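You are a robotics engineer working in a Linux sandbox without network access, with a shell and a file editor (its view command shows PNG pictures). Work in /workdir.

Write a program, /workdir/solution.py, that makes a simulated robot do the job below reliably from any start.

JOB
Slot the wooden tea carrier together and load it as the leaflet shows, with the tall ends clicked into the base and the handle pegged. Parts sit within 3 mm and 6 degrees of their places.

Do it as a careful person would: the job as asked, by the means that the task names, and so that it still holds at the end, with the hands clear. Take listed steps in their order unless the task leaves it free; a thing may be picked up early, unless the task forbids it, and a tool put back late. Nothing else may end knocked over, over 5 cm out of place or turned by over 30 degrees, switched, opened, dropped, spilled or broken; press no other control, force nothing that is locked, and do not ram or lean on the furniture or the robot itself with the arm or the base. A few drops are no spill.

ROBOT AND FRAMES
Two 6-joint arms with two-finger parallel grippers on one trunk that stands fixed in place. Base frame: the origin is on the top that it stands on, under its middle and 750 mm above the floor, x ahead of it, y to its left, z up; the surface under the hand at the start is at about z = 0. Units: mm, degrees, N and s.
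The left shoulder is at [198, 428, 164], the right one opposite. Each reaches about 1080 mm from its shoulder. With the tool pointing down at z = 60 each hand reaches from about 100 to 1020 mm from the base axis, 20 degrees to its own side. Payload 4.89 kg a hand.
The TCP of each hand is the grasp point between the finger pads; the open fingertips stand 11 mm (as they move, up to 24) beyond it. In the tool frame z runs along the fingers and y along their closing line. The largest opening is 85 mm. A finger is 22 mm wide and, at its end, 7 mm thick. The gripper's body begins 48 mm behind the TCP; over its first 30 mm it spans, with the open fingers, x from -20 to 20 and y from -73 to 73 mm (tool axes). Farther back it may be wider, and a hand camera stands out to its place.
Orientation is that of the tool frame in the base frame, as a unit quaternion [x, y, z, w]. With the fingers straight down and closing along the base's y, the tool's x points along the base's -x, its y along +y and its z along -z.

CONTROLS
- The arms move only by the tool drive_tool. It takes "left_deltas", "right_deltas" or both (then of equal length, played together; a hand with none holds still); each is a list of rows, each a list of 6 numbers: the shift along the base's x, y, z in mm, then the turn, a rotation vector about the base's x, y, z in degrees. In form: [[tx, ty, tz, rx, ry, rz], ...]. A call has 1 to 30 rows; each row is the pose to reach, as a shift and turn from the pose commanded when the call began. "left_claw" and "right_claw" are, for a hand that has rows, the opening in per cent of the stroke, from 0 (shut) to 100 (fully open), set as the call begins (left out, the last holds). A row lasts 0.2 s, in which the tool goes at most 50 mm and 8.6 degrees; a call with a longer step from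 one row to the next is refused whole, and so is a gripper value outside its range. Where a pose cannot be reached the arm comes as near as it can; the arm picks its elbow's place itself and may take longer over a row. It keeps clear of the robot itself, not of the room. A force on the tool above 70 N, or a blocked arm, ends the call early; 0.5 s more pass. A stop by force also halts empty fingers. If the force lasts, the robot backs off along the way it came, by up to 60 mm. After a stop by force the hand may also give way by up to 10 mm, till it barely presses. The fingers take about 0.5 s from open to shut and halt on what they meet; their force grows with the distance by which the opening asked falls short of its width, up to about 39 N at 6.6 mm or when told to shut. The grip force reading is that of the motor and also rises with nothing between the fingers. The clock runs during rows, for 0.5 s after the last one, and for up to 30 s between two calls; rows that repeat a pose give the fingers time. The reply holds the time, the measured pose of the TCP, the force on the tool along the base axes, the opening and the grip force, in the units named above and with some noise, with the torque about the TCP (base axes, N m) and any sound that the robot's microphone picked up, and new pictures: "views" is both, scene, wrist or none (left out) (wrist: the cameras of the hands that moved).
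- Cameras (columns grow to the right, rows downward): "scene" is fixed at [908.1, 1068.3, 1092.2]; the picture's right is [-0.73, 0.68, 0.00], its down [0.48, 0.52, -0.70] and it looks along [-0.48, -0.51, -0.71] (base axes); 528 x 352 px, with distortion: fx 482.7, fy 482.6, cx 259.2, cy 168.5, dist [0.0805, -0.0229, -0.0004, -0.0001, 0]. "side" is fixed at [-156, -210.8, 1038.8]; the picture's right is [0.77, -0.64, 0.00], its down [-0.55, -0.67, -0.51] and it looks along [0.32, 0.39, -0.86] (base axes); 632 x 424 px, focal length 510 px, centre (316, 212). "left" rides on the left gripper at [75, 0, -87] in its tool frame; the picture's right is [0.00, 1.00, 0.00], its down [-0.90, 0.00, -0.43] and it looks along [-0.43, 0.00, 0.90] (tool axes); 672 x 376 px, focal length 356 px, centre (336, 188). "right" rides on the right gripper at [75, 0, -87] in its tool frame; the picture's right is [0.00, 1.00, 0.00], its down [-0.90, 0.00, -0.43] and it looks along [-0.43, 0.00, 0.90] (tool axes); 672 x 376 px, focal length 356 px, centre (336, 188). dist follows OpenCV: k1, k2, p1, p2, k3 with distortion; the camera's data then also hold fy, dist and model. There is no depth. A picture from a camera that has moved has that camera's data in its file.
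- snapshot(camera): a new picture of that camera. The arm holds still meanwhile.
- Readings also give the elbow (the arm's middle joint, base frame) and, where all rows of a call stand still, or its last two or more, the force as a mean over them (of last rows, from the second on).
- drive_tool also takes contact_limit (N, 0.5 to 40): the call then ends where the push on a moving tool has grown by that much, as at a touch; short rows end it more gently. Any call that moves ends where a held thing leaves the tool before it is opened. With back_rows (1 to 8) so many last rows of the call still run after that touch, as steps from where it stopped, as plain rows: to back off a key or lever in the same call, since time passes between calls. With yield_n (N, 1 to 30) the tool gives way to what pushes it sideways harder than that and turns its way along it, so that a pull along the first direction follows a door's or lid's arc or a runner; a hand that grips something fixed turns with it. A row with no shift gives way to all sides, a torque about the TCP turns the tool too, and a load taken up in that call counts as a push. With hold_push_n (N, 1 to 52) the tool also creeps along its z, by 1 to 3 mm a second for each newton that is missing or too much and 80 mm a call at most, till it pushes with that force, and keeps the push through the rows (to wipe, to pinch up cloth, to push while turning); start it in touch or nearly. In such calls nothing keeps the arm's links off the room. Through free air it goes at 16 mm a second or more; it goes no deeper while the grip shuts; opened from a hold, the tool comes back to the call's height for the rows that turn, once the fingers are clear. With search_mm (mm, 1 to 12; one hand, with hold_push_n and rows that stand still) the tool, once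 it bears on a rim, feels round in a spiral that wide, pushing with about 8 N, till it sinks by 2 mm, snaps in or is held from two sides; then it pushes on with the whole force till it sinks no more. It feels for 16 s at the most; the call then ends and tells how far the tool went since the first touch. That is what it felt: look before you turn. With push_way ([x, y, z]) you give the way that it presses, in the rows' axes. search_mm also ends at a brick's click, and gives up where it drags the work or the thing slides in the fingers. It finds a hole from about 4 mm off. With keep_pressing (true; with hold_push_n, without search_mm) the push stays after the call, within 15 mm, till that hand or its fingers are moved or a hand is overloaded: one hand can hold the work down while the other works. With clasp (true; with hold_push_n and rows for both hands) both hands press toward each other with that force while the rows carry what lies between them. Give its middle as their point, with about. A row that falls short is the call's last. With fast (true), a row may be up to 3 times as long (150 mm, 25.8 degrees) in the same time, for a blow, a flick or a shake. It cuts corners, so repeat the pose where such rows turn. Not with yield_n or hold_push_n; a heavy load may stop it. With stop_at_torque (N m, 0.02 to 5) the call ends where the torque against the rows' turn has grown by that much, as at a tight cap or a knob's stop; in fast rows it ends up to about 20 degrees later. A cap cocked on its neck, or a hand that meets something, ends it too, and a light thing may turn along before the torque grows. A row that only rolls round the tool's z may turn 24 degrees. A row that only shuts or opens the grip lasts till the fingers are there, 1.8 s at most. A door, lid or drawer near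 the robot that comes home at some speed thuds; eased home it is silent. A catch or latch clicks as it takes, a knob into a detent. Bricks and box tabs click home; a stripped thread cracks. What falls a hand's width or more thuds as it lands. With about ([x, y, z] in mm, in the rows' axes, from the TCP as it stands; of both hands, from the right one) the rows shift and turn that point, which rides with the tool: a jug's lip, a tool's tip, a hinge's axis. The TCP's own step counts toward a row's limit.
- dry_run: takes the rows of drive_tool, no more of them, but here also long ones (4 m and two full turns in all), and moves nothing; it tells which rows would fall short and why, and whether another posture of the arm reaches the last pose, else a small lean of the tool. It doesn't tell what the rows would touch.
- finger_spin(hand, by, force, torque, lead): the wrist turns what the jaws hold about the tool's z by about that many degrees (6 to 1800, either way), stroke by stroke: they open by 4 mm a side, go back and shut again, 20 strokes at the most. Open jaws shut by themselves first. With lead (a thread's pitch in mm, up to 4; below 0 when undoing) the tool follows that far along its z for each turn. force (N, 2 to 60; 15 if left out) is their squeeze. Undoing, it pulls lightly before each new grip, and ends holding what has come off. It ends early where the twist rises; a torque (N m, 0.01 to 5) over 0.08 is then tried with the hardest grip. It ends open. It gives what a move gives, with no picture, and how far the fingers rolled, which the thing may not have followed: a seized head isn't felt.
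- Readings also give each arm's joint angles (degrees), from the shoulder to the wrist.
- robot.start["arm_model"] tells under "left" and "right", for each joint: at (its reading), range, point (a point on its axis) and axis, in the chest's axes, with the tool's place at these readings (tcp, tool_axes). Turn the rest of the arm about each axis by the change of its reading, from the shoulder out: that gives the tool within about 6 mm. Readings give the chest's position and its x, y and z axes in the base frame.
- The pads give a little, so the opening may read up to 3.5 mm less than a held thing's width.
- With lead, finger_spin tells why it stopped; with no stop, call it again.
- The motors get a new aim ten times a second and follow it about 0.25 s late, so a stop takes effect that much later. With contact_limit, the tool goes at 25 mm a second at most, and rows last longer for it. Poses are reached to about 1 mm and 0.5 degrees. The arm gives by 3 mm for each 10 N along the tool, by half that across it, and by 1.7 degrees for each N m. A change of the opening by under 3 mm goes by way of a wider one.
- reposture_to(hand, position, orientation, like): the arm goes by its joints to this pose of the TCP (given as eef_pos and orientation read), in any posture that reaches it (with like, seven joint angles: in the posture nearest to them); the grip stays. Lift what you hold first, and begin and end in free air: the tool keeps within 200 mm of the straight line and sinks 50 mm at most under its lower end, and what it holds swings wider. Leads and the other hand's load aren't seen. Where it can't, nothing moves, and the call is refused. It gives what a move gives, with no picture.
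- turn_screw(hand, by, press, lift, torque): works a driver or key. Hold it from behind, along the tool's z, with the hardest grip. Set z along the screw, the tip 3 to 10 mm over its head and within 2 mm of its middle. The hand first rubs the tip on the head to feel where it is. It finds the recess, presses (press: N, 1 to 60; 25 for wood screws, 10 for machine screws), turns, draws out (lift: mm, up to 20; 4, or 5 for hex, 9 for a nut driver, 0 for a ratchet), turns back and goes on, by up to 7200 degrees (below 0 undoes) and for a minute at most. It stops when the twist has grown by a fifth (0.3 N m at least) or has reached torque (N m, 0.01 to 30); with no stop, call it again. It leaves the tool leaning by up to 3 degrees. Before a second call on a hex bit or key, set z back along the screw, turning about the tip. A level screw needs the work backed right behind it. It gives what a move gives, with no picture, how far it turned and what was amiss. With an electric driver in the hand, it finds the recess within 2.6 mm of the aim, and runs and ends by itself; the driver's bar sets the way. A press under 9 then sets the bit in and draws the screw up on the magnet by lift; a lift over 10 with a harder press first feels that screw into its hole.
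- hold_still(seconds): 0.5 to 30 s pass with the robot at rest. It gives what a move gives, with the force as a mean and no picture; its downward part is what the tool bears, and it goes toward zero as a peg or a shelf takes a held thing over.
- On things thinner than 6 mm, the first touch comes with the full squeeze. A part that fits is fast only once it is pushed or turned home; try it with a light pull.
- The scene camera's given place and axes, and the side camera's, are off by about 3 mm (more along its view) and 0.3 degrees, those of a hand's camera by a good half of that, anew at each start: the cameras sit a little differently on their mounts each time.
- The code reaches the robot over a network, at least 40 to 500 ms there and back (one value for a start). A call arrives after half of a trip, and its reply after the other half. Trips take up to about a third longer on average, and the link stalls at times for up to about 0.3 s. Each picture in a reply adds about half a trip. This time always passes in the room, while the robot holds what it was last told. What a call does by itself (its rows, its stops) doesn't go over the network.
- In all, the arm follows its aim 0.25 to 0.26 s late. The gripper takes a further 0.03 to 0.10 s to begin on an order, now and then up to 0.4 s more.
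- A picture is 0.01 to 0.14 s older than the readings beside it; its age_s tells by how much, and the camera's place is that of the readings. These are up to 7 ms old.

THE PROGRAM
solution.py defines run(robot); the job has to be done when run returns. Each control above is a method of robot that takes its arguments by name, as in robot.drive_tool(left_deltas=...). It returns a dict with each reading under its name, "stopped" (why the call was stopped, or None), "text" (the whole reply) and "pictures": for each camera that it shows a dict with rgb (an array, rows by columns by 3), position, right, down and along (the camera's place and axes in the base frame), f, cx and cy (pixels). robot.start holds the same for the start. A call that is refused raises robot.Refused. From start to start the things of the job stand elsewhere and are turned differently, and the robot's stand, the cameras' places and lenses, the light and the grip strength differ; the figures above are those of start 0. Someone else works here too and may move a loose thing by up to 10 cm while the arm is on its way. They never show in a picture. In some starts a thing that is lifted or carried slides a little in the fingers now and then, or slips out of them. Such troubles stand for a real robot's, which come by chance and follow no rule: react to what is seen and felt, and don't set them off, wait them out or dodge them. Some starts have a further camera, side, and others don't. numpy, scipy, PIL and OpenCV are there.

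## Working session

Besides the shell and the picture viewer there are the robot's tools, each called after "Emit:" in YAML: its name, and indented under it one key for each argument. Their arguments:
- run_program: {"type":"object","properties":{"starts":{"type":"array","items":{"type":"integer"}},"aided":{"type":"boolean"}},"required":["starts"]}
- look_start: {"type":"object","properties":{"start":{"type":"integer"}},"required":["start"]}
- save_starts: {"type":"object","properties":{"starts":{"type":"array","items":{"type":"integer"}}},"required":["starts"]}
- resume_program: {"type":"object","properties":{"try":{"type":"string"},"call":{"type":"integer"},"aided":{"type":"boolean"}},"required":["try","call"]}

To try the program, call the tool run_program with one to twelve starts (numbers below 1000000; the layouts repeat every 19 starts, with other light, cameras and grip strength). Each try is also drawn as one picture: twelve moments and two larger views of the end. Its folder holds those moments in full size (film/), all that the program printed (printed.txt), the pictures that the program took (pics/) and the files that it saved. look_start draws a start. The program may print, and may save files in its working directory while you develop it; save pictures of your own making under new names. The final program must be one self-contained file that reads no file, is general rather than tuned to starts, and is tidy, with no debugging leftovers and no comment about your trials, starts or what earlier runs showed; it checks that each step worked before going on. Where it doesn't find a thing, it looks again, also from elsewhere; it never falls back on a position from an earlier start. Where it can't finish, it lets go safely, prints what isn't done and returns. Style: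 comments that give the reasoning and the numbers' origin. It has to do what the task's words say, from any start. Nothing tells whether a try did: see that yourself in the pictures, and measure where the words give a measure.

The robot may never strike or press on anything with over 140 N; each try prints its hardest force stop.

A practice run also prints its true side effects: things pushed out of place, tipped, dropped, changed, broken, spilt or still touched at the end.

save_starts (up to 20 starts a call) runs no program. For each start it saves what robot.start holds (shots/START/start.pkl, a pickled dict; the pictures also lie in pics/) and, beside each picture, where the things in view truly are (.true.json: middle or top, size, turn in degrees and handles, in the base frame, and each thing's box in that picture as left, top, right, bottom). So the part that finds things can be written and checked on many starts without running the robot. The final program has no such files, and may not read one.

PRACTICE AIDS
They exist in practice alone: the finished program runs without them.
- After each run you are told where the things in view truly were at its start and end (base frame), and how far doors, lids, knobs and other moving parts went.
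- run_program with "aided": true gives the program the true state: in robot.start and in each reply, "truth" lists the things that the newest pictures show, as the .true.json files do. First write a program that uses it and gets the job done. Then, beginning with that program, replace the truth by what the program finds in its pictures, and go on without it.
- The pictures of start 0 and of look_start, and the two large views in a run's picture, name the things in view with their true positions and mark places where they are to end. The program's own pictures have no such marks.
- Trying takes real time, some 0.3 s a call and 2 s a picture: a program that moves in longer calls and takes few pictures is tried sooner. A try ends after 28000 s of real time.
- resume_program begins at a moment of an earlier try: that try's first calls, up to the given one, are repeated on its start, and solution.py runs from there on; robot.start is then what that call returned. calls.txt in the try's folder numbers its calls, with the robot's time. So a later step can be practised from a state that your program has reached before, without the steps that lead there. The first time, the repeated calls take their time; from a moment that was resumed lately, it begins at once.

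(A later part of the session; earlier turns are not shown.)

Emit:
run_program:
  starts: [0,7,8,10,11,12,13,14,15,16,17,18]
  aided: true

```text
start 0: the program ran to its end; ended at 50 s after 22 calls; force stops 0; side effects: none; picture: runs/010_start0/film.png
truly, at the start (base frame, mm): grooved base middle [302.0, 192.0, 9.0], turned -91.0 degrees; cross board middle [357.0, 466.0, 31.0], turned -101.0 degrees; cross board middle [350.0, 427.0, 31.0], turned -101.0 degrees; centre board middle [400.0, -144.0, 26.0], turned -91.0 degrees; side rail middle [440.0, -145.0, 26.0], turned -91.0 degrees; side rail middle [480.0, -146.0, 26.0], turned -91.0 degrees; handle bar middle [335.0, 623.0, 31.0], turned 0.0 degrees; locking peg middle [192.0, 395.0, 25.0], turned 162.0 degrees; locking peg middle [148.0, 664.0, 25.0], turned -89.0 degrees; flowered tea cup middle [62.0, 114.0, 34.0], turned 114.0 degrees; flowered tea cup middle [150.0, -116.0, 34.0], turned 163.0 degrees; flowered tea cup middle [103.0, 213.0, 34.0], turned 177.0 degrees; flowered tea cup middle [290.0, -8.0, 34.0], turned 3.0 degrees; steel creamer middle [177.0, -272.0, 37.0], turned -113.0 degrees; blue sugar pot middle [311.0, -220.0, 29.0], turned 146.0 degrees; blue pot lid middle [70.0, 561.0, 14.0], turned -144.0 degrees
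truly, at the end (base frame, mm): grooved base middle [302.0, 192.0, 9.0], turned -91.0 degrees; cross board middle [357.0, 466.0, 31.0], turned -101.0 degrees; cross board middle [350.0, 427.0, 31.0], turned -101.0 degrees; centre board middle [400.0, -144.0, 26.0], turned -91.0 degrees; side rail middle [440.0, -145.0, 26.0], turned -91.0 degrees; side rail middle [480.0, -146.0, 26.0], turned -91.0 degrees; handle bar middle [335.0, 623.0, 31.0], turned 0.0 degrees; locking peg middle [192.0, 395.0, 25.0], turned 162.0 degrees; locking peg middle [148.0, 664.0, 25.0], turned -89.0 degrees; flowered tea cup middle [62.0, 114.0, 34.0], turned 114.0 degrees; flowered tea cup middle [150.0, -116.0, 34.0], turned 163.0 degrees; flowered tea cup middle [103.0, 213.0, 34.0], turned 177.0 degrees; flowered tea cup middle [290.0, -8.0, 34.0], turned 3.0 degrees; steel creamer middle [177.0, -272.0, 37.0], turned -113.0 degrees; blue sugar pot middle [311.0, -220.0, 29.0], turned 146.0 degrees; blue pot lid middle [70.0, 561.0, 14.0], turned -144.0 degrees
0 right [ 50. 100. 518.] [ 0.47  0.   -0.88] unseen 0.73 once 1.00 2.6
1 right [ 352. -292.  521.] [ 0.   -0.14 -0.99] unseen 0.56 once 0.94 8.3
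2 left [348. 622. 519.] [ 0.   -0.14 -0.99] unseen 0.32 once 0.89 2.3
3 left [347. 233. 519.] [-0.23 -0.41 -0.88] unseen 0.25 once 0.70 2.4
4 left [498. 362. 521.] [-0.12 -0.07 -0.99] unseen 0.20 once 0.54 2.0
5 right [ 350. -550.  520.] [-0.    0.14 -0.99] unseen 0.14 once 0.45 3.4
6 right [  50. -162.  520.] [-0.14  0.   -0.99] unseen 0.09 once 0.41 2.7
7 left [500. 753. 518.] [-0.   -0.14 -0.99] unseen 0.07 once 0.34 2.1
8 right [350. -30. 520.] [-0.24  0.4  -0.88] unseen 0.07 once 0.28 2.6

start 7: the program ran to its end; ended at 65 s after 23 calls; force stops 0; side effects: none; picture: runs/010_start7/film.png
truly, at the start (base frame, mm): grooved base middle [295.0, 186.0, 9.0], turned -91.0 degrees; cross board middle [322.0, 469.0, 31.0], turned -99.0 degrees; cross board middle [315.0, 430.0, 31.0], turned -99.0 degrees; centre board middle [392.0, -115.0, 26.0], turned -90.0 degrees; side rail middle [432.0, -115.0, 26.0], turned -90.0 degrees; side rail middle [472.0, -115.0, 26.0], turned -90.0 degrees; handle bar middle [317.0, 616.0, 31.0], turned 0.0 degrees; locking peg middle [256.0, 724.0, 25.0], turned -50.0 degrees; locking peg middle [434.0, 662.0, 25.0], turned -23.0 degrees; flowered tea cup middle [115.0, 134.0, 34.0], turned -180.0 degrees; flowered tea cup middle [460.0, 95.0, 34.0], turned -8.0 degrees; flowered tea cup middle [450.0, 208.0, 34.0], turned -117.0 degrees; flowered tea cup middle [258.0, -10.0, 34.0], turned -118.0 degrees; steel creamer middle [116.0, -202.0, 37.0], turned 141.0 degrees; blue sugar pot middle [311.0, -228.0, 29.0], turned -29.0 degrees; blue pot lid middle [144.0, 256.0, 14.0], turned 98.0 degrees
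truly, at the end (base frame, mm): grooved base middle [295.0, 186.0, 9.0], turned -91.0 degrees; cross board middle [322.0, 469.0, 31.0], turned -99.0 degrees; cross board middle [315.0, 430.0, 31.0], turned -99.0 degrees; centre board middle [392.0, -115.0, 26.0], turned -90.0 degrees; side rail middle [432.0, -115.0, 26.0], turned -90.0 degrees; side rail middle [472.0, -115.0, 26.0], turned -90.0 degrees; handle bar middle [317.0, 616.0, 31.0], turned 0.0 degrees; locking peg middle [256.0, 724.0, 25.0], turned -50.0 degrees; locking peg middle [434.0, 662.0, 25.0], turned -23.0 degrees; flowered tea cup middle [115.0, 134.0, 34.0], turned -180.0 degrees; flowered tea cup middle [460.0, 95.0, 34.0], turned -8.0 degrees; flowered tea cup middle [450.0, 208.0, 34.0], turned -117.0 degrees; flowered tea cup middle [258.0, -10.0, 34.0], turned -118.0 degrees; steel creamer middle [116.0, -202.0, 37.0], turned 141.0 degrees; blue sugar pot middle [311.0, -228.0, 29.0], turned -29.0 degrees; blue pot lid middle [144.0, 256.0, 14.0], turned 98.0 degrees
0 right [ 50. 100. 520.] [ 0.47  0.   -0.88] unseen 0.73 once 1.00 2.2
1 right [ 350. -291.  521.] [-0.   -0.14 -0.99] unseen 0.56 once 0.94 6.6
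2 left [353. 621. 519.] [-0.   -0.15 -0.99] unseen 0.31 once 0.90 2.3
3 right [349. 102. 520.] [ 0.   -0.14 -0.99] unseen 0.22 once 0.72 2.5
4 left [352. 358. 518.] [-0.    0.47 -0.88] unseen 0.19 once 0.52 4.2
5 right [200. -31. 520.] [-0.   -0.47 -0.88] unseen 0.15 once 0.40 2.2
6 right [ 349. -550.  520.] [ 0.    0.14 -0.99] unseen 0.10 once 0.34 3.6
7 left [ 55. 359. 519.] [-0.12 -0.07 -0.99] unseen 0.09 once 0.29 5.8
8 right [199. 233. 520.] [ 0.    0.47 -0.88] unseen 0.08 once 0.25 6.3

start 8: the program ran to its end; ended at 53 s after 21 calls; force stops 0; side effects: none; picture: runs/010_start8/film.png
truly, at the start (base frame, mm): grooved base middle [179.0, 215.0, 9.0], turned 178.0 degrees; cross board middle [345.0, 475.0, 31.0], turned -90.0 degrees; cross board middle [345.0, 435.0, 31.0], turned -90.0 degrees; centre board middle [378.0, -152.0, 26.0], turned -89.0 degrees; side rail middle [418.0, -151.0, 26.0], turned -89.0 degrees; side rail middle [458.0, -150.0, 26.0], turned -89.0 degrees; handle bar middle [392.0, 656.0, 31.0], turned -1.0 degrees; locking peg middle [218.0, 370.0, 25.0], turned -175.0 degrees; locking peg middle [495.0, 562.0, 7.0], turned 3.0 degrees; flowered tea cup middle [370.0, 92.0, 34.0], turned -152.0 degrees; flowered tea cup middle [296.0, -143.0, 34.0], turned -90.0 degrees; flowered tea cup middle [165.0, -67.0, 34.0], turned -44.0 degrees; flowered tea cup middle [563.0, -85.0, 34.0], turned 73.0 degrees; steel creamer middle [114.0, 35.0, 37.0], turned -170.0 degrees; blue sugar pot middle [202.0, -236.0, 29.0], turned 46.0 degrees; blue pot lid middle [378.0, 311.0, 14.0], turned -53.0 degrees
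truly, at the end (base frame, mm): grooved base middle [179.0, 215.0, 9.0], turned 178.0 degrees; cross board middle [345.0, 475.0, 31.0], turned -90.0 degrees; cross board middle [345.0, 435.0, 31.0], turned -90.0 degrees; centre board middle [378.0, -152.0, 26.0], turned -89.0 degrees; side rail middle [418.0, -151.0, 26.0], turned -89.0 degrees; side rail middle [458.0, -150.0, 26.0], turned -89.0 degrees; handle bar middle [392.0, 656.0, 31.0], turned -1.0 degrees; locking peg middle [218.0, 370.0, 25.0], turned -175.0 degrees; locking peg middle [495.0, 562.0, 7.0], turned 3.0 degrees; flowered tea cup middle [370.0, 92.0, 34.0], turned -152.0 degrees; flowered tea cup middle [296.0, -143.0, 34.0], turned -90.0 degrees; flowered tea cup middle [165.0, -67.0, 34.0], turned -44.0 degrees; flowered tea cup middle [563.0, -85.0, 34.0], turned 73.0 degrees; steel creamer middle [114.0, 35.0, 37.0], turned -170.0 degrees; blue sugar pot middle [202.0, -236.0, 29.0], turned 46.0 degrees; blue pot lid middle [378.0, 311.0, 14.0], turned -53.0 degrees
0 right [ 51. -30. 519.] [ 0.47 -0.   -0.88] unseen 0.72 once 1.00 2.3
1 left [348. 621. 520.] [ 0.   -0.14 -0.99] unseen 0.45 once 0.97 2.2
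2 right [ 351. -159.  521.] [ 0.14 -0.   -0.99] unseen 0.31 once 0.76 2.0
3 right [350. 101. 522.] [-0.    0.47 -0.88] unseen 0.24 once 0.64 4.7
4 right [ 350. -550.  520.] [ 0.    0.14 -0.99] unseen 0.17 once 0.56 3.5
5 right [  47. -290.  521.] [-0.12  0.07 -0.99] unseen 0.13 once 0.52 2.7
6 left [350. 362. 519.] [-0.    0.47 -0.88] unseen 0.11 once 0.38 3.5
7 left [ 51. 232. 520.] [-0.14 -0.   -0.99] unseen 0.09 once 0.33 5.1
8 right [ 499. -292.  519.] [-0.12  0.07 -0.99] unseen 0.07 once 0.26 2.3

start 10: the program ran to its end; ended at 46 s after 21 calls; force stops 0; side effects: none; picture: runs/010_start10/film.png
truly, at the start (base frame, mm): grooved base middle [295.0, 200.0, 9.0], turned -90.0 degrees; cross board middle [324.0, 464.0, 31.0], turned -82.0 degrees; cross board middle [329.0, 424.0, 31.0], turned -82.0 degrees; centre board middle [382.0, -97.0, 26.0], turned -83.0 degrees; side rail middle [422.0, -92.0, 26.0], turned -83.0 degrees; side rail middle [462.0, -87.0, 26.0], turned -83.0 degrees; handle bar middle [337.0, 619.0, 31.0], turned 0.0 degrees; locking peg middle [246.0, 710.0, 25.0], turned 108.0 degrees; locking peg middle [296.0, 684.0, 25.0], turned -20.0 degrees; flowered tea cup middle [82.0, 86.0, 34.0], turned -173.0 degrees; flowered tea cup middle [104.0, -72.0, 34.0], turned -58.0 degrees; flowered tea cup middle [79.0, 189.0, 34.0], turned 166.0 degrees; flowered tea cup middle [284.0, -63.0, 34.0], turned 18.0 degrees; steel creamer middle [142.0, -210.0, 37.0], turned 103.0 degrees; blue sugar pot middle [443.0, 185.0, 29.0], turned -17.0 degrees; tall end board middle [318.0, 503.0, 72.0], turned -82.0 degrees
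truly, at the end (base frame, mm): grooved base middle [295.0, 200.0, 9.0], turned -90.0 degrees; cross board middle [324.0, 464.0, 31.0], turned -82.0 degrees; cross board middle [329.0, 424.0, 31.0], turned -82.0 degrees; centre board middle [382.0, -97.0, 26.0], turned -83.0 degrees; side rail middle [422.0, -92.0, 26.0], turned -83.0 degrees; side rail middle [462.0, -87.0, 26.0], turned -83.0 degrees; handle bar middle [337.0, 619.0, 31.0], turned 0.0 degrees; locking peg middle [246.0, 710.0, 25.0], turned 108.0 degrees; locking peg middle [296.0, 684.0, 25.0], turned -20.0 degrees; flowered tea cup middle [82.0, 86.0, 34.0], turned -173.0 degrees; flowered tea cup middle [104.0, -72.0, 34.0], turned -58.0 degrees; flowered tea cup middle [79.0, 189.0, 34.0], turned 166.0 degrees; flowered tea cup middle [284.0, -63.0, 34.0], turned 18.0 degrees; steel creamer middle [142.0, -210.0, 37.0], turned 103.0 degrees; blue sugar pot middle [443.0, 185.0, 29.0], turned -17.0 degrees; blue pot lid middle [64.0, 303.0, 14.0], turned 79.0 degrees
0 right [ 51. -29. 522.] [ 0.47 -0.   -0.88] unseen 0.71 once 1.00 2.0
1 left [348. 620. 520.] [-0.   -0.14 -0.99] unseen 0.45 once 0.97 2.0
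2 right [ 353. -157.  521.] [ 0.14 -0.   -0.99] unseen 0.31 once 0.76 1.8
3 right [350. 101. 521.] [-0.    0.47 -0.88] unseen 0.23 once 0.64 4.1
4 right [ 350. -547.  519.] [ 0.    0.13 -0.99] unseen 0.17 once 0.57 2.8
5 right [  50. -292.  519.] [-0.12  0.07 -0.99] unseen 0.12 once 0.52 2.5
6 left [349. 360. 521.] [ 0.    0.47 -0.88] unseen 0.11 once 0.37 3.3
7 left [ 49. 231. 520.] [-0.12 -0.07 -0.99] unseen 0.09 once 0.33 4.5
8 right [ 499. -290.  519.] [-0.12  0.07 -0.99] unseen 0.07 once 0.26 2.2

start 11: the program ran to its end; ended at 48 s after 21 calls; force stops 0; side effects: none; picture: runs/010_start11/film.png
truly, at the start (base frame, mm): grooved base middle [175.0, 143.0, 9.0], turned 98.0 degrees; cross board middle [313.0, 410.0, 31.0], turned -93.0 degrees; cross board middle [311.0, 370.0, 31.0], turned -93.0 degrees; centre board middle [342.0, -157.0, 26.0], turned -96.0 degrees; side rail middle [382.0, -161.0, 26.0], turned -96.0 degrees; side rail middle [421.0, -166.0, 26.0], turned -96.0 degrees; handle bar middle [328.0, 566.0, 31.0], turned 1.0 degrees; locking peg middle [103.0, 524.0, 25.0], turned 63.0 degrees; locking peg middle [270.0, 620.0, 25.0], turned -176.0 degrees; flowered tea cup middle [-10.0, -110.0, 34.0], turned -111.0 degrees; flowered tea cup middle [241.0, -64.0, 34.0], turned -86.0 degrees; flowered tea cup middle [365.0, 69.0, 34.0], turned 47.0 degrees; flowered tea cup middle [152.0, -154.0, 34.0], turned -100.0 degrees; steel creamer middle [117.0, -276.0, 37.0], turned 156.0 degrees; blue sugar pot middle [204.0, -293.0, 29.0], turned -104.0 degrees; blue pot lid middle [-67.0, 222.0, 14.0], turned 83.0 degrees
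truly, at the end (base frame, mm): grooved base middle [175.0, 143.0, 9.0], turned 98.0 degrees; cross board middle [313.0, 410.0, 31.0], turned -93.0 degrees; cross board middle [311.0, 370.0, 31.0], turned -93.0 degrees; centre board middle [342.0, -157.0, 26.0], turned -96.0 degrees; side rail middle [382.0, -161.0, 26.0], turned -96.0 degrees; side rail middle [421.0, -166.0, 26.0], turned -96.0 degrees; handle bar middle [328.0, 566.0, 31.0], turned 1.0 degrees; locking peg middle [103.0, 524.0, 25.0], turned 63.0 degrees; locking peg middle [270.0, 620.0, 25.0], turned -176.0 degrees; flowered tea cup middle [-10.0, -110.0, 34.0], turned -111.0 degrees; flowered tea cup middle [241.0, -64.0, 34.0], turned -86.0 degrees; flowered tea cup middle [365.0, 69.0, 34.0], turned 47.0 degrees; flowered tea cup middle [152.0, -154.0, 34.0], turned -100.0 degrees; steel creamer middle [117.0, -276.0, 37.0], turned 156.0 degrees; blue sugar pot middle [204.0, -293.0, 29.0], turned -104.0 degrees; blue pot lid middle [-67.0, 222.0, 14.0], turned 83.0 degrees
0 right [ 50. -30. 520.] [ 0.47 -0.   -0.88] unseen 0.71 once 1.00 3.5
1 left [351. 621. 520.] [ 0.   -0.14 -0.99] unseen 0.45 once 0.97 2.3
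2 right [ 351. -160.  520.] [ 0.14  0.   -0.99] unseen 0.30 once 0.76 2.2
3 right [349. 101. 520.] [ 0.    0.47 -0.88] unseen 0.23 once 0.63 2.7
4 right [ 350. -550.  520.] [-0.    0.14 -0.99] unseen 0.17 once 0.56 3.1
5 right [  50. -291.  521.] [-0.12  0.07 -0.99] unseen 0.13 once 0.51 3.0
6 left [350. 360. 519.] [ 0.    0.47 -0.88] unseen 0.11 once 0.37 5.3
7 left [ 51. 231. 520.] [-0.14 -0.   -0.99] unseen 0.09 once 0.32 5.0
8 right [ 499. -290.  519.] [-0.12  0.07 -0.99] unseen 0.08 once 0.25 2.5

start 12: the program ran to its end; ended at 54 s after 22 calls; force stops 0; side effects: none; picture: runs/010_start12/film.png
truly, at the start (base frame, mm): grooved base middle [350.0, 216.0, 9.0], turned 96.0 degrees; cross board middle [345.0, 475.0, 31.0], turned -90.0 degrees; cross board middle [345.0, 435.0, 31.0], turned -90.0 degrees; centre board middle [379.0, -133.0, 26.0], turned -91.0 degrees; side rail middle [419.0, -134.0, 26.0], turned -91.0 degrees; side rail middle [459.0, -135.0, 26.0], turned -91.0 degrees; handle bar middle [279.0, 637.0, 31.0], turned -4.0 degrees; locking peg middle [181.0, 333.0, 25.0], turned -102.0 degrees; locking peg middle [468.0, 549.0, 25.0], turned -80.0 degrees; flowered tea cup middle [109.0, 284.0, 34.0], turned -128.0 degrees; flowered tea cup middle [125.0, -98.0, 34.0], turned -12.0 degrees; flowered tea cup middle [189.0, 179.0, 34.0], turned -177.0 degrees; flowered tea cup middle [165.0, 66.0, 34.0], turned -132.0 degrees; steel creamer middle [78.0, -194.0, 37.0], turned 29.0 degrees; blue sugar pot middle [278.0, -104.0, 29.0], turned 85.0 degrees; blue pot lid middle [61.0, 160.0, 14.0], turned -44.0 degrees
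truly, at the end (base frame, mm): grooved base middle [350.0, 216.0, 9.0], turned 96.0 degrees; cross board middle [345.0, 475.0, 31.0], turned -90.0 degrees; cross board middle [345.0, 435.0, 31.0], turned -90.0 degrees; centre board middle [379.0, -133.0, 26.0], turned -91.0 degrees; side rail middle [419.0, -134.0, 26.0], turned -91.0 degrees; side rail middle [459.0, -135.0, 26.0], turned -91.0 degrees; handle bar middle [279.0, 637.0, 31.0], turned -4.0 degrees; locking peg middle [181.0, 333.0, 25.0], turned -102.0 degrees; locking peg middle [468.0, 549.0, 25.0], turned -80.0 degrees; flowered tea cup middle [109.0, 284.0, 34.0], turned -128.0 degrees; flowered tea cup middle [125.0, -98.0, 34.0], turned -12.0 degrees; flowered tea cup middle [189.0, 179.0, 34.0], turned -177.0 degrees; flowered tea cup middle [165.0, 66.0, 34.0], turned -132.0 degrees; steel creamer middle [78.0, -194.0, 37.0], turned 29.0 degrees; blue sugar pot middle [278.0, -104.0, 29.0], turned 85.0 degrees; blue pot lid middle [61.0, 160.0, 14.0], turned -44.0 degrees
0 right [ 50.  99. 520.] [ 0.47 -0.   -0.88] unseen 0.72 once 1.00 2.2
1 right [ 348. -291.  520.] [ 0.   -0.14 -0.99] unseen 0.56 once 0.94 6.7
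2 left [348. 621. 521.] [ 0.   -0.14 -0.99] unseen 0.32 once 0.89 2.4
3 right [347. 100. 519.] [-0.   -0.14 -0.99] unseen 0.23 once 0.71 2.3
4 left [498. 362. 521.] [-0.12 -0.07 -0.99] unseen 0.19 once 0.55 2.8
5 right [ 350. -549.  520.] [ 0.    0.14 -0.99] unseen 0.14 once 0.45 3.6
6 right [  50. -160.  520.] [-0.14 -0.   -0.99] unseen 0.09 once 0.39 4.2
7 left [499. 750. 521.] [-0.   -0.14 -0.99] unseen 0.07 once 0.32 2.8
8 left [ 47. 361. 523.] [-0.12 -0.07 -0.99] unseen 0.06 once 0.27 3.7

start 13: the program ran to its end; ended at 35 s after 20 calls; force stops 0; side effects: none; picture: runs/010_start13/film.png
truly, at the start (base frame, mm): grooved base middle [265.0, 52.0, 9.0], turned 11.0 degrees; cross board middle [334.0, 303.0, 31.0], turned -94.0 degrees; cross board middle [331.0, 263.0, 31.0], turned -94.0 degrees; centre board middle [339.0, -225.0, 26.0], turned -95.0 degrees; side rail middle [379.0, -228.0, 26.0], turned -95.0 degrees; side rail middle [419.0, -232.0, 26.0], turned -95.0 degrees; handle bar middle [269.0, 499.0, 31.0], turned -19.0 degrees; locking peg middle [-3.0, 281.0, 25.0], turned 106.0 degrees; flowered tea cup middle [57.0, -84.0, 34.0], turned 92.0 degrees; flowered tea cup middle [79.0, -172.0, 34.0], turned -165.0 degrees; flowered tea cup middle [-63.0, -265.0, 34.0], turned -92.0 degrees; flowered tea cup middle [256.0, -278.0, 34.0], turned 57.0 degrees; steel creamer middle [236.0, -395.0, 37.0], turned 95.0 degrees; blue sugar pot middle [135.0, -265.0, 29.0], turned -89.0 degrees; blue pot lid middle [-45.0, 178.0, 14.0], turned -77.0 degrees; tall end board middle [337.0, 343.0, 72.0], turned -94.0 degrees
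truly, at the end (base frame, mm): grooved base middle [265.0, 52.0, 9.0], turned 11.0 degrees; cross board middle [334.0, 303.0, 31.0], turned -94.0 degrees; cross board middle [331.0, 263.0, 31.0], turned -94.0 degrees; centre board middle [339.0, -225.0, 26.0], turned -95.0 degrees; side rail middle [379.0, -228.0, 26.0], turned -95.0 degrees; side rail middle [419.0, -232.0, 26.0], turned -95.0 degrees; handle bar middle [269.0, 499.0, 31.0], turned -19.0 degrees; locking peg middle [-3.0, 281.0, 25.0], turned 106.0 degrees; flowered tea cup middle [57.0, -84.0, 34.0], turned 92.0 degrees; flowered tea cup middle [79.0, -172.0, 34.0], turned -165.0 degrees; flowered tea cup middle [-63.0, -265.0, 34.0], turned -92.0 degrees; flowered tea cup middle [256.0, -278.0, 34.0], turned 57.0 degrees; steel creamer middle [236.0, -395.0, 37.0], turned 95.0 degrees; blue sugar pot middle [135.0, -265.0, 29.0], turned -89.0 degrees; blue pot lid middle [-45.0, 178.0, 14.0], turned -77.0 degrees; tall end board middle [337.0, 343.0, 72.0], turned -94.0 degrees
0 left [ 50. 231. 520.] [ 0.47 -0.   -0.88] unseen 0.73 once 1.00 2.2
1 right [ 352. -162.  520.] [ 0.14 -0.   -0.99] unseen 0.51 once 0.88 1.7
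2 left [348. 620. 520.] [ 0.   -0.14 -0.99] unseen 0.33 once 0.77 3.7
3 right [ 49. -31. 521.] [ 0.14  0.   -0.99] unseen 0.22 once 0.69 2.3
4 right [ 350. -422.  518.] [ 0.07 -0.12 -0.99] unseen 0.17 once 0.54 2.7
5 left [500. 362. 520.] [-0.12 -0.07 -0.99] unseen 0.11 once 0.45 1.8
6 left [348. 100. 519.] [-0.23 -0.41 -0.88] unseen 0.11 once 0.36 2.2
7 left [498. 750. 520.] [ 0.   -0.14 -0.99] unseen 0.08 once 0.28 2.9
8 right [  52. -289.  520.] [ 0.14 -0.   -0.99] unseen 0.07 once 0.26 2.2

start 14: the program ran to its end; ended at 38 s after 20 calls; force stops 0; side effects: none; picture: runs/010_start14/film.png
truly, at the start (base frame, mm): grooved base middle [252.0, 162.0, 9.0], turned -8.0 degrees; cross board middle [325.0, 426.0, 31.0], turned -90.0 degrees; cross board middle [325.0, 386.0, 31.0], turned -90.0 degrees; centre board middle [334.0, -191.0, 26.0], turned -87.0 degrees; side rail middle [374.0, -189.0, 26.0], turned -87.0 degrees; side rail middle [414.0, -187.0, 26.0], turned -87.0 degrees; handle bar middle [316.0, 574.0, 31.0], turned -1.0 degrees; locking peg middle [11.0, 229.0, 25.0], turned 175.0 degrees; locking peg middle [197.0, 426.0, 25.0], turned -113.0 degrees; flowered tea cup middle [201.0, -45.0, 34.0], turned 125.0 degrees; flowered tea cup middle [217.0, -250.0, 34.0], turned -71.0 degrees; flowered tea cup middle [-10.0, -230.0, 34.0], turned 96.0 degrees; flowered tea cup middle [96.0, -111.0, 34.0], turned -79.0 degrees; steel creamer middle [88.0, -264.0, 37.0], turned -61.0 degrees; blue sugar pot middle [201.0, -157.0, 29.0], turned -164.0 degrees; blue pot lid middle [36.0, 99.0, 14.0], turned -163.0 degrees
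truly, at the end (base frame, mm): grooved base middle [252.0, 162.0, 9.0], turned -8.0 degrees; cross board middle [325.0, 426.0, 31.0], turned -90.0 degrees; cross board middle [325.0, 386.0, 31.0], turned -90.0 degrees; centre board middle [334.0, -191.0, 26.0], turned -87.0 degrees; side rail middle [374.0, -189.0, 26.0], turned -87.0 degrees; side rail middle [414.0, -187.0, 26.0], turned -87.0 degrees; handle bar middle [316.0, 574.0, 31.0], turned -1.0 degrees; locking peg middle [11.0, 229.0, 25.0], turned 175.0 degrees; locking peg middle [197.0, 426.0, 25.0], turned -113.0 degrees; flowered tea cup middle [201.0, -45.0, 34.0], turned 125.0 degrees; flowered tea cup middle [217.0, -250.0, 34.0], turned -71.0 degrees; flowered tea cup middle [-10.0, -230.0, 34.0], turned 96.0 degrees; flowered tea cup middle [96.0, -111.0, 34.0], turned -79.0 degrees; steel creamer middle [88.0, -264.0, 37.0], turned -61.0 degrees; blue sugar pot middle [201.0, -157.0, 29.0], turned -164.0 degrees; blue pot lid middle [36.0, 99.0, 14.0], turned -163.0 degrees
0 right [ 48. -29. 522.] [ 0.46  0.   -0.89] unseen 0.71 once 1.00 1.9
1 left [349. 620. 521.] [-0.   -0.14 -0.99] unseen 0.45 once 0.97 2.2
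2 right [ 351. -161.  519.] [ 0.14  0.   -0.99] unseen 0.30 once 0.76 1.9
3 right [351.  99. 521.] [-0.    0.47 -0.88] unseen 0.23 once 0.64 2.6
4 right [ 350. -550.  520.] [-0.    0.14 -0.99] unseen 0.17 once 0.57 2.8
5 right [198. -32. 517.] [-0.47  0.   -0.88] unseen 0.10 once 0.50 3.1
6 left [350. 361. 519.] [-0.    0.47 -0.88] unseen 0.09 once 0.36 3.1
7 right [ 499. -292.  521.] [-0.12  0.07 -0.99] unseen 0.07 once 0.29 3.5
8 left [500. 490. 519.] [-0.23  0.4  -0.88] unseen 0.07 once 0.26 3.0

start 15: the program ran to its end; ended at 46 s after 22 calls; force stops 0; side effects: none; picture: runs/010_start15/film.png
truly, at the start (base frame, mm): grooved base middle [295.0, 200.0, 9.0], turned -90.0 degrees; cross board middle [387.0, 475.0, 31.0], turned -98.0 degrees; cross board middle [382.0, 435.0, 31.0], turned -98.0 degrees; centre board middle [385.0, -101.0, 26.0], turned -96.0 degrees; side rail middle [425.0, -105.0, 26.0], turned -96.0 degrees; side rail middle [464.0, -109.0, 26.0], turned -96.0 degrees; handle bar middle [325.0, 620.0, 31.0], turned 0.0 degrees; locking peg middle [461.0, 329.0, 25.0], turned -134.0 degrees; flowered tea cup middle [122.0, 217.0, 34.0], turned 178.0 degrees; flowered tea cup middle [211.0, 13.0, 34.0], turned -107.0 degrees; flowered tea cup middle [465.0, 263.0, 34.0], turned 176.0 degrees; flowered tea cup middle [206.0, -295.0, 34.0], turned 113.0 degrees; steel creamer middle [87.0, 88.0, 37.0], turned 103.0 degrees; blue sugar pot middle [220.0, -84.0, 29.0], turned -141.0 degrees; blue pot lid middle [294.0, 726.0, 14.0], turned 57.0 degrees; tall end board middle [393.0, 515.0, 72.0], turned -98.0 degrees
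truly, at the end (base frame, mm): grooved base middle [295.0, 200.0, 9.0], turned -90.0 degrees; cross board middle [387.0, 475.0, 31.0], turned -98.0 degrees; cross board middle [382.0, 435.0, 31.0], turned -98.0 degrees; centre board middle [385.0, -101.0, 26.0], turned -96.0 degrees; side rail middle [425.0, -105.0, 26.0], turned -96.0 degrees; side rail middle [464.0, -109.0, 26.0], turned -96.0 degrees; handle bar middle [325.0, 620.0, 31.0], turned 0.0 degrees; locking peg middle [102.0, 270.0, 25.0], turned 158.0 degrees; locking peg middle [461.0, 329.0, 25.0], turned -134.0 degrees; flowered tea cup middle [122.0, 217.0, 34.0], turned 178.0 degrees; flowered tea cup middle [211.0, 13.0, 34.0], turned -107.0 degrees; flowered tea cup middle [465.0, 263.0, 34.0], turned 176.0 degrees; flowered tea cup middle [206.0, -295.0, 34.0], turned 113.0 degrees; steel creamer middle [87.0, 88.0, 37.0], turned 103.0 degrees; blue sugar pot middle [220.0, -84.0, 29.0], turned -141.0 degrees; blue pot lid middle [294.0, 726.0, 14.0], turned 57.0 degrees
0 right [ 51. 100. 522.] [ 0.47  0.   -0.88] unseen 0.73 once 1.00 2.3
1 left [200. 492. 522.] [ 0.07 -0.12 -0.99] unseen 0.55 once 0.93 6.4
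2 right [ 350. -290.  522.] [ 0.07 -0.12 -0.99] unseen 0.36 once 0.86 2.5
3 left [502. 624. 521.] [-0.23 -0.41 -0.88] unseen 0.26 once 0.74 2.4
4 right [352. 101. 518.] [-0.23 -0.41 -0.88] unseen 0.22 once 0.56 2.2
5 left [350. 624. 522.] [ 0.   -0.14 -0.99] unseen 0.18 once 0.46 2.2
6 right [ 348. -551.  521.] [-0.    0.14 -0.99] unseen 0.14 once 0.37 4.2
7 right [199. -29. 520.] [-0.07  0.12 -0.99] unseen 0.10 once 0.29 2.6
8 left [503. 363. 521.] [-0.12 -0.07 -0.99] unseen 0.10 once 0.23 3.4

start 16: the program ran to its end; ended at 37 s after 20 calls; force stops 0; side effects: none; picture: runs/010_start16/film.png
truly, at the start (base frame, mm): grooved base middle [302.0, 202.0, 9.0], turned 177.0 degrees; cross board middle [277.0, 429.0, 31.0], turned -94.0 degrees; cross board middle [274.0, 389.0, 31.0], turned -94.0 degrees; centre board middle [326.0, -163.0, 26.0], turned -90.0 degrees; side rail middle [366.0, -163.0, 26.0], turned -90.0 degrees; side rail middle [406.0, -163.0, 26.0], turned -90.0 degrees; handle bar middle [273.0, 573.0, 31.0], turned 2.0 degrees; locking peg middle [1.0, 284.0, 25.0], turned -38.0 degrees; locking peg middle [419.0, 375.0, 25.0], turned 112.0 degrees; flowered tea cup middle [200.0, 40.0, 34.0], turned 88.0 degrees; flowered tea cup middle [367.0, 32.0, 34.0], turned 7.0 degrees; flowered tea cup middle [481.0, -235.0, 34.0], turned 28.0 degrees; flowered tea cup middle [84.0, -300.0, 34.0], turned 155.0 degrees; steel creamer middle [244.0, -136.0, 37.0], turned -133.0 degrees; blue sugar pot middle [152.0, -127.0, 29.0], turned 139.0 degrees; blue pot lid middle [147.0, 641.0, 14.0], turned 88.0 degrees
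truly, at the end (base frame, mm): grooved base middle [302.0, 202.0, 9.0], turned 177.0 degrees; cross board middle [277.0, 429.0, 31.0], turned -94.0 degrees; cross board middle [274.0, 389.0, 31.0], turned -94.0 degrees; centre board middle [326.0, -163.0, 26.0], turned -90.0 degrees; side rail middle [366.0, -163.0, 26.0], turned -90.0 degrees; side rail middle [406.0, -163.0, 26.0], turned -90.0 degrees; handle bar middle [273.0, 573.0, 31.0], turned 2.0 degrees; locking peg middle [1.0, 284.0, 25.0], turned -38.0 degrees; locking peg middle [419.0, 375.0, 25.0], turned 112.0 degrees; flowered tea cup middle [200.0, 40.0, 34.0], turned 88.0 degrees; flowered tea cup middle [367.0, 32.0, 34.0], turned 7.0 degrees; flowered tea cup middle [481.0, -235.0, 34.0], turned 28.0 degrees; flowered tea cup middle [84.0, -300.0, 34.0], turned 155.0 degrees; steel creamer middle [244.0, -136.0, 37.0], turned -133.0 degrees; blue sugar pot middle [152.0, -127.0, 29.0], turned 139.0 degrees; blue pot lid middle [147.0, 641.0, 14.0], turned 88.0 degrees
0 left [ 49. 231. 519.] [ 0.47  0.   -0.88] unseen 0.73 once 1.00 2.2
1 right [ 350. -160.  520.] [ 0.14  0.   -0.99] unseen 0.51 once 0.88 1.7
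2 left [350. 620. 520.] [-0.   -0.14 -0.99] unseen 0.33 once 0.77 2.5
3 right [ 50. -31. 520.] [ 0.14  0.   -0.99] unseen 0.22 once 0.69 1.8
4 right [ 349. -422.  520.] [ 0.07 -0.12 -0.99] unseen 0.16 once 0.55 2.4
5 left [500. 362. 519.] [-0.12 -0.06 -0.99] unseen 0.11 once 0.45 1.8
6 left [352. 101. 519.] [-0.24 -0.4  -0.88] unseen 0.10 once 0.36 2.4
7 left [499. 752. 520.] [-0.   -0.14 -0.99] unseen 0.08 once 0.29 3.2
8 right [  49. -290.  520.] [ 0.14 -0.   -0.99] unseen 0.07 once 0.26 2.4

start 17: the program ran to its end; ended at 44 s after 20 calls; force stops 0; side effects: none; picture: runs/010_start17/film.png
truly, at the start (base frame, mm): grooved base middle [341.0, 10.0, 9.0], turned 22.0 degrees; cross board middle [275.0, 269.0, 31.0], turned -89.0 degrees; cross board middle [276.0, 229.0, 31.0], turned -89.0 degrees; centre board middle [390.0, -285.0, 26.0], turned -89.0 degrees; side rail middle [430.0, -284.0, 26.0], turned -89.0 degrees; side rail middle [470.0, -283.0, 26.0], turned -89.0 degrees; handle bar middle [360.0, 415.0, 31.0], turned -1.0 degrees; locking peg middle [135.0, 204.0, 25.0], turned -14.0 degrees; locking peg middle [129.0, 33.0, 25.0], turned 58.0 degrees; flowered tea cup middle [63.0, -182.0, 34.0], turned -90.0 degrees; flowered tea cup middle [210.0, -229.0, 34.0], turned 2.0 degrees; flowered tea cup middle [224.0, -395.0, 34.0], turned -10.0 degrees; flowered tea cup middle [591.0, -274.0, 34.0], turned 137.0 degrees; steel creamer middle [273.0, -495.0, 37.0], turned 129.0 degrees; blue sugar pot middle [161.0, -500.0, 29.0], turned -123.0 degrees; blue pot lid middle [333.0, 519.0, 14.0], turned 111.0 degrees
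truly, at the end (base frame, mm): grooved base middle [341.0, 10.0, 9.0], turned 22.0 degrees; cross board middle [275.0, 269.0, 31.0], turned -89.0 degrees; cross board middle [276.0, 229.0, 31.0], turned -89.0 degrees; centre board middle [390.0, -285.0, 26.0], turned -89.0 degrees; side rail middle [430.0, -284.0, 26.0], turned -89.0 degrees; side rail middle [470.0, -283.0, 26.0], turned -89.0 degrees; handle bar middle [360.0, 415.0, 31.0], turned -1.0 degrees; locking peg middle [135.0, 204.0, 25.0], turned -14.0 degrees; locking peg middle [129.0, 33.0, 25.0], turned 58.0 degrees; flowered tea cup middle [63.0, -182.0, 34.0], turned -90.0 degrees; flowered tea cup middle [210.0, -229.0, 34.0], turned 2.0 degrees; flowered tea cup middle [224.0, -395.0, 34.0], turned -10.0 degrees; flowered tea cup middle [591.0, -274.0, 34.0], turned 137.0 degrees; steel creamer middle [273.0, -495.0, 37.0], turned 129.0 degrees; blue sugar pot middle [161.0, -500.0, 29.0], turned -123.0 degrees; blue pot lid middle [333.0, 519.0, 14.0], turned 111.0 degrees
0 left [ 50. 229. 520.] [ 0.47  0.   -0.88] unseen 0.73 once 1.00 2.2
1 right [ 351. -290.  520.] [ 0.07 -0.12 -0.99] unseen 0.49 once 0.98 2.1
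2 left [349. 620. 520.] [-0.   -0.14 -0.99] unseen 0.30 once 0.87 2.6
3 right [ 50. -30. 520.] [ 0.14 -0.   -0.99] unseen 0.20 once 0.72 2.2
4 left [499. 359. 520.] [-0.12 -0.07 -0.99] unseen 0.14 once 0.59 2.2
5 right [ 350. -550.  519.] [ 0.    0.14 -0.99] unseen 0.10 once 0.46 2.5
6 left [350.  99. 520.] [-0.24 -0.41 -0.88] unseen 0.09 once 0.36 2.4
7 left [500. 749. 519.] [ 0.   -0.14 -0.99] unseen 0.07 once 0.28 2.9
8 right [ 500. -160.  520.] [-0.14  0.   -0.99] unseen 0.07 once 0.23 6.0

start 18: the program ran to its end; ended at 41 s after 20 calls; force stops 0; side effects: none; picture: runs/010_start18/film.png
truly, at the start (base frame, mm): grooved base middle [295.0, 150.0, 9.0], turned -90.0 degrees; cross board middle [339.0, 409.0, 31.0], turned -93.0 degrees; cross board middle [337.0, 369.0, 31.0], turned -93.0 degrees; centre board middle [305.0, -171.0, 26.0], turned -88.0 degrees; side rail middle [345.0, -169.0, 26.0], turned -88.0 degrees; side rail middle [385.0, -168.0, 26.0], turned -88.0 degrees; handle bar middle [268.0, 563.0, 31.0], turned -2.0 degrees; locking peg middle [167.0, 295.0, 25.0], turned 177.0 degrees; locking peg middle [376.0, 651.0, 25.0], turned 14.0 degrees; flowered tea cup middle [459.0, 107.0, 34.0], turned -13.0 degrees; flowered tea cup middle [200.0, -51.0, 34.0], turned 121.0 degrees; flowered tea cup middle [134.0, 141.0, 34.0], turned 79.0 degrees; flowered tea cup middle [509.0, -169.0, 34.0], turned -53.0 degrees; steel creamer middle [210.0, -242.0, 37.0], turned 66.0 degrees; blue sugar pot middle [52.0, 133.0, 29.0], turned -171.0 degrees; blue pot lid middle [51.0, 241.0, 14.0], turned 1.0 degrees
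truly, at the end (base frame, mm): grooved base middle [295.0, 150.0, 9.0], turned -90.0 degrees; cross board middle [339.0, 409.0, 31.0], turned -93.0 degrees; cross board middle [337.0, 369.0, 31.0], turned -93.0 degrees; centre board middle [305.0, -171.0, 26.0], turned -88.0 degrees; side rail middle [345.0, -169.0, 26.0], turned -88.0 degrees; side rail middle [385.0, -168.0, 26.0], turned -88.0 degrees; handle bar middle [268.0, 563.0, 31.0], turned -2.0 degrees; locking peg middle [167.0, 295.0, 25.0], turned 177.0 degrees; locking peg middle [376.0, 651.0, 25.0], turned 14.0 degrees; flowered tea cup middle [459.0, 107.0, 34.0], turned -13.0 degrees; flowered tea cup middle [200.0, -51.0, 34.0], turned 121.0 degrees; flowered tea cup middle [134.0, 141.0, 34.0], turned 79.0 degrees; flowered tea cup middle [509.0, -169.0, 34.0], turned -53.0 degrees; steel creamer middle [210.0, -242.0, 37.0], turned 66.0 degrees; blue sugar pot middle [52.0, 133.0, 29.0], turned -171.0 degrees; blue pot lid middle [51.0, 241.0, 14.0], turned 1.0 degrees
0 right [ 50. -30. 520.] [ 0.47 -0.   -0.89] unseen 0.72 once 1.00 2.4
1 left [351. 621. 520.] [-0.   -0.14 -0.99] unseen 0.46 once 0.97 2.0
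2 right [ 350. -161.  519.] [ 0.14  0.   -0.99] unseen 0.31 once 0.77 2.0
3 right [350. 100. 518.] [-0.    0.47 -0.89] unseen 0.24 once 0.64 2.4
4 right [ 347. -549.  520.] [ 0.    0.14 -0.99] unseen 0.18 once 0.57 3.2
5 right [199. -30. 522.] [-0.47  0.   -0.88] unseen 0.11 once 0.50 2.9
6 left [351. 361. 520.] [-0.    0.47 -0.88] unseen 0.09 once 0.36 3.4
7 right [ 499. -291.  519.] [-0.12  0.07 -0.99] unseen 0.08 once 0.29 2.4
8 left [500. 492. 521.] [-0.23  0.4  -0.88] unseen 0.07 once 0.26 2.6
```

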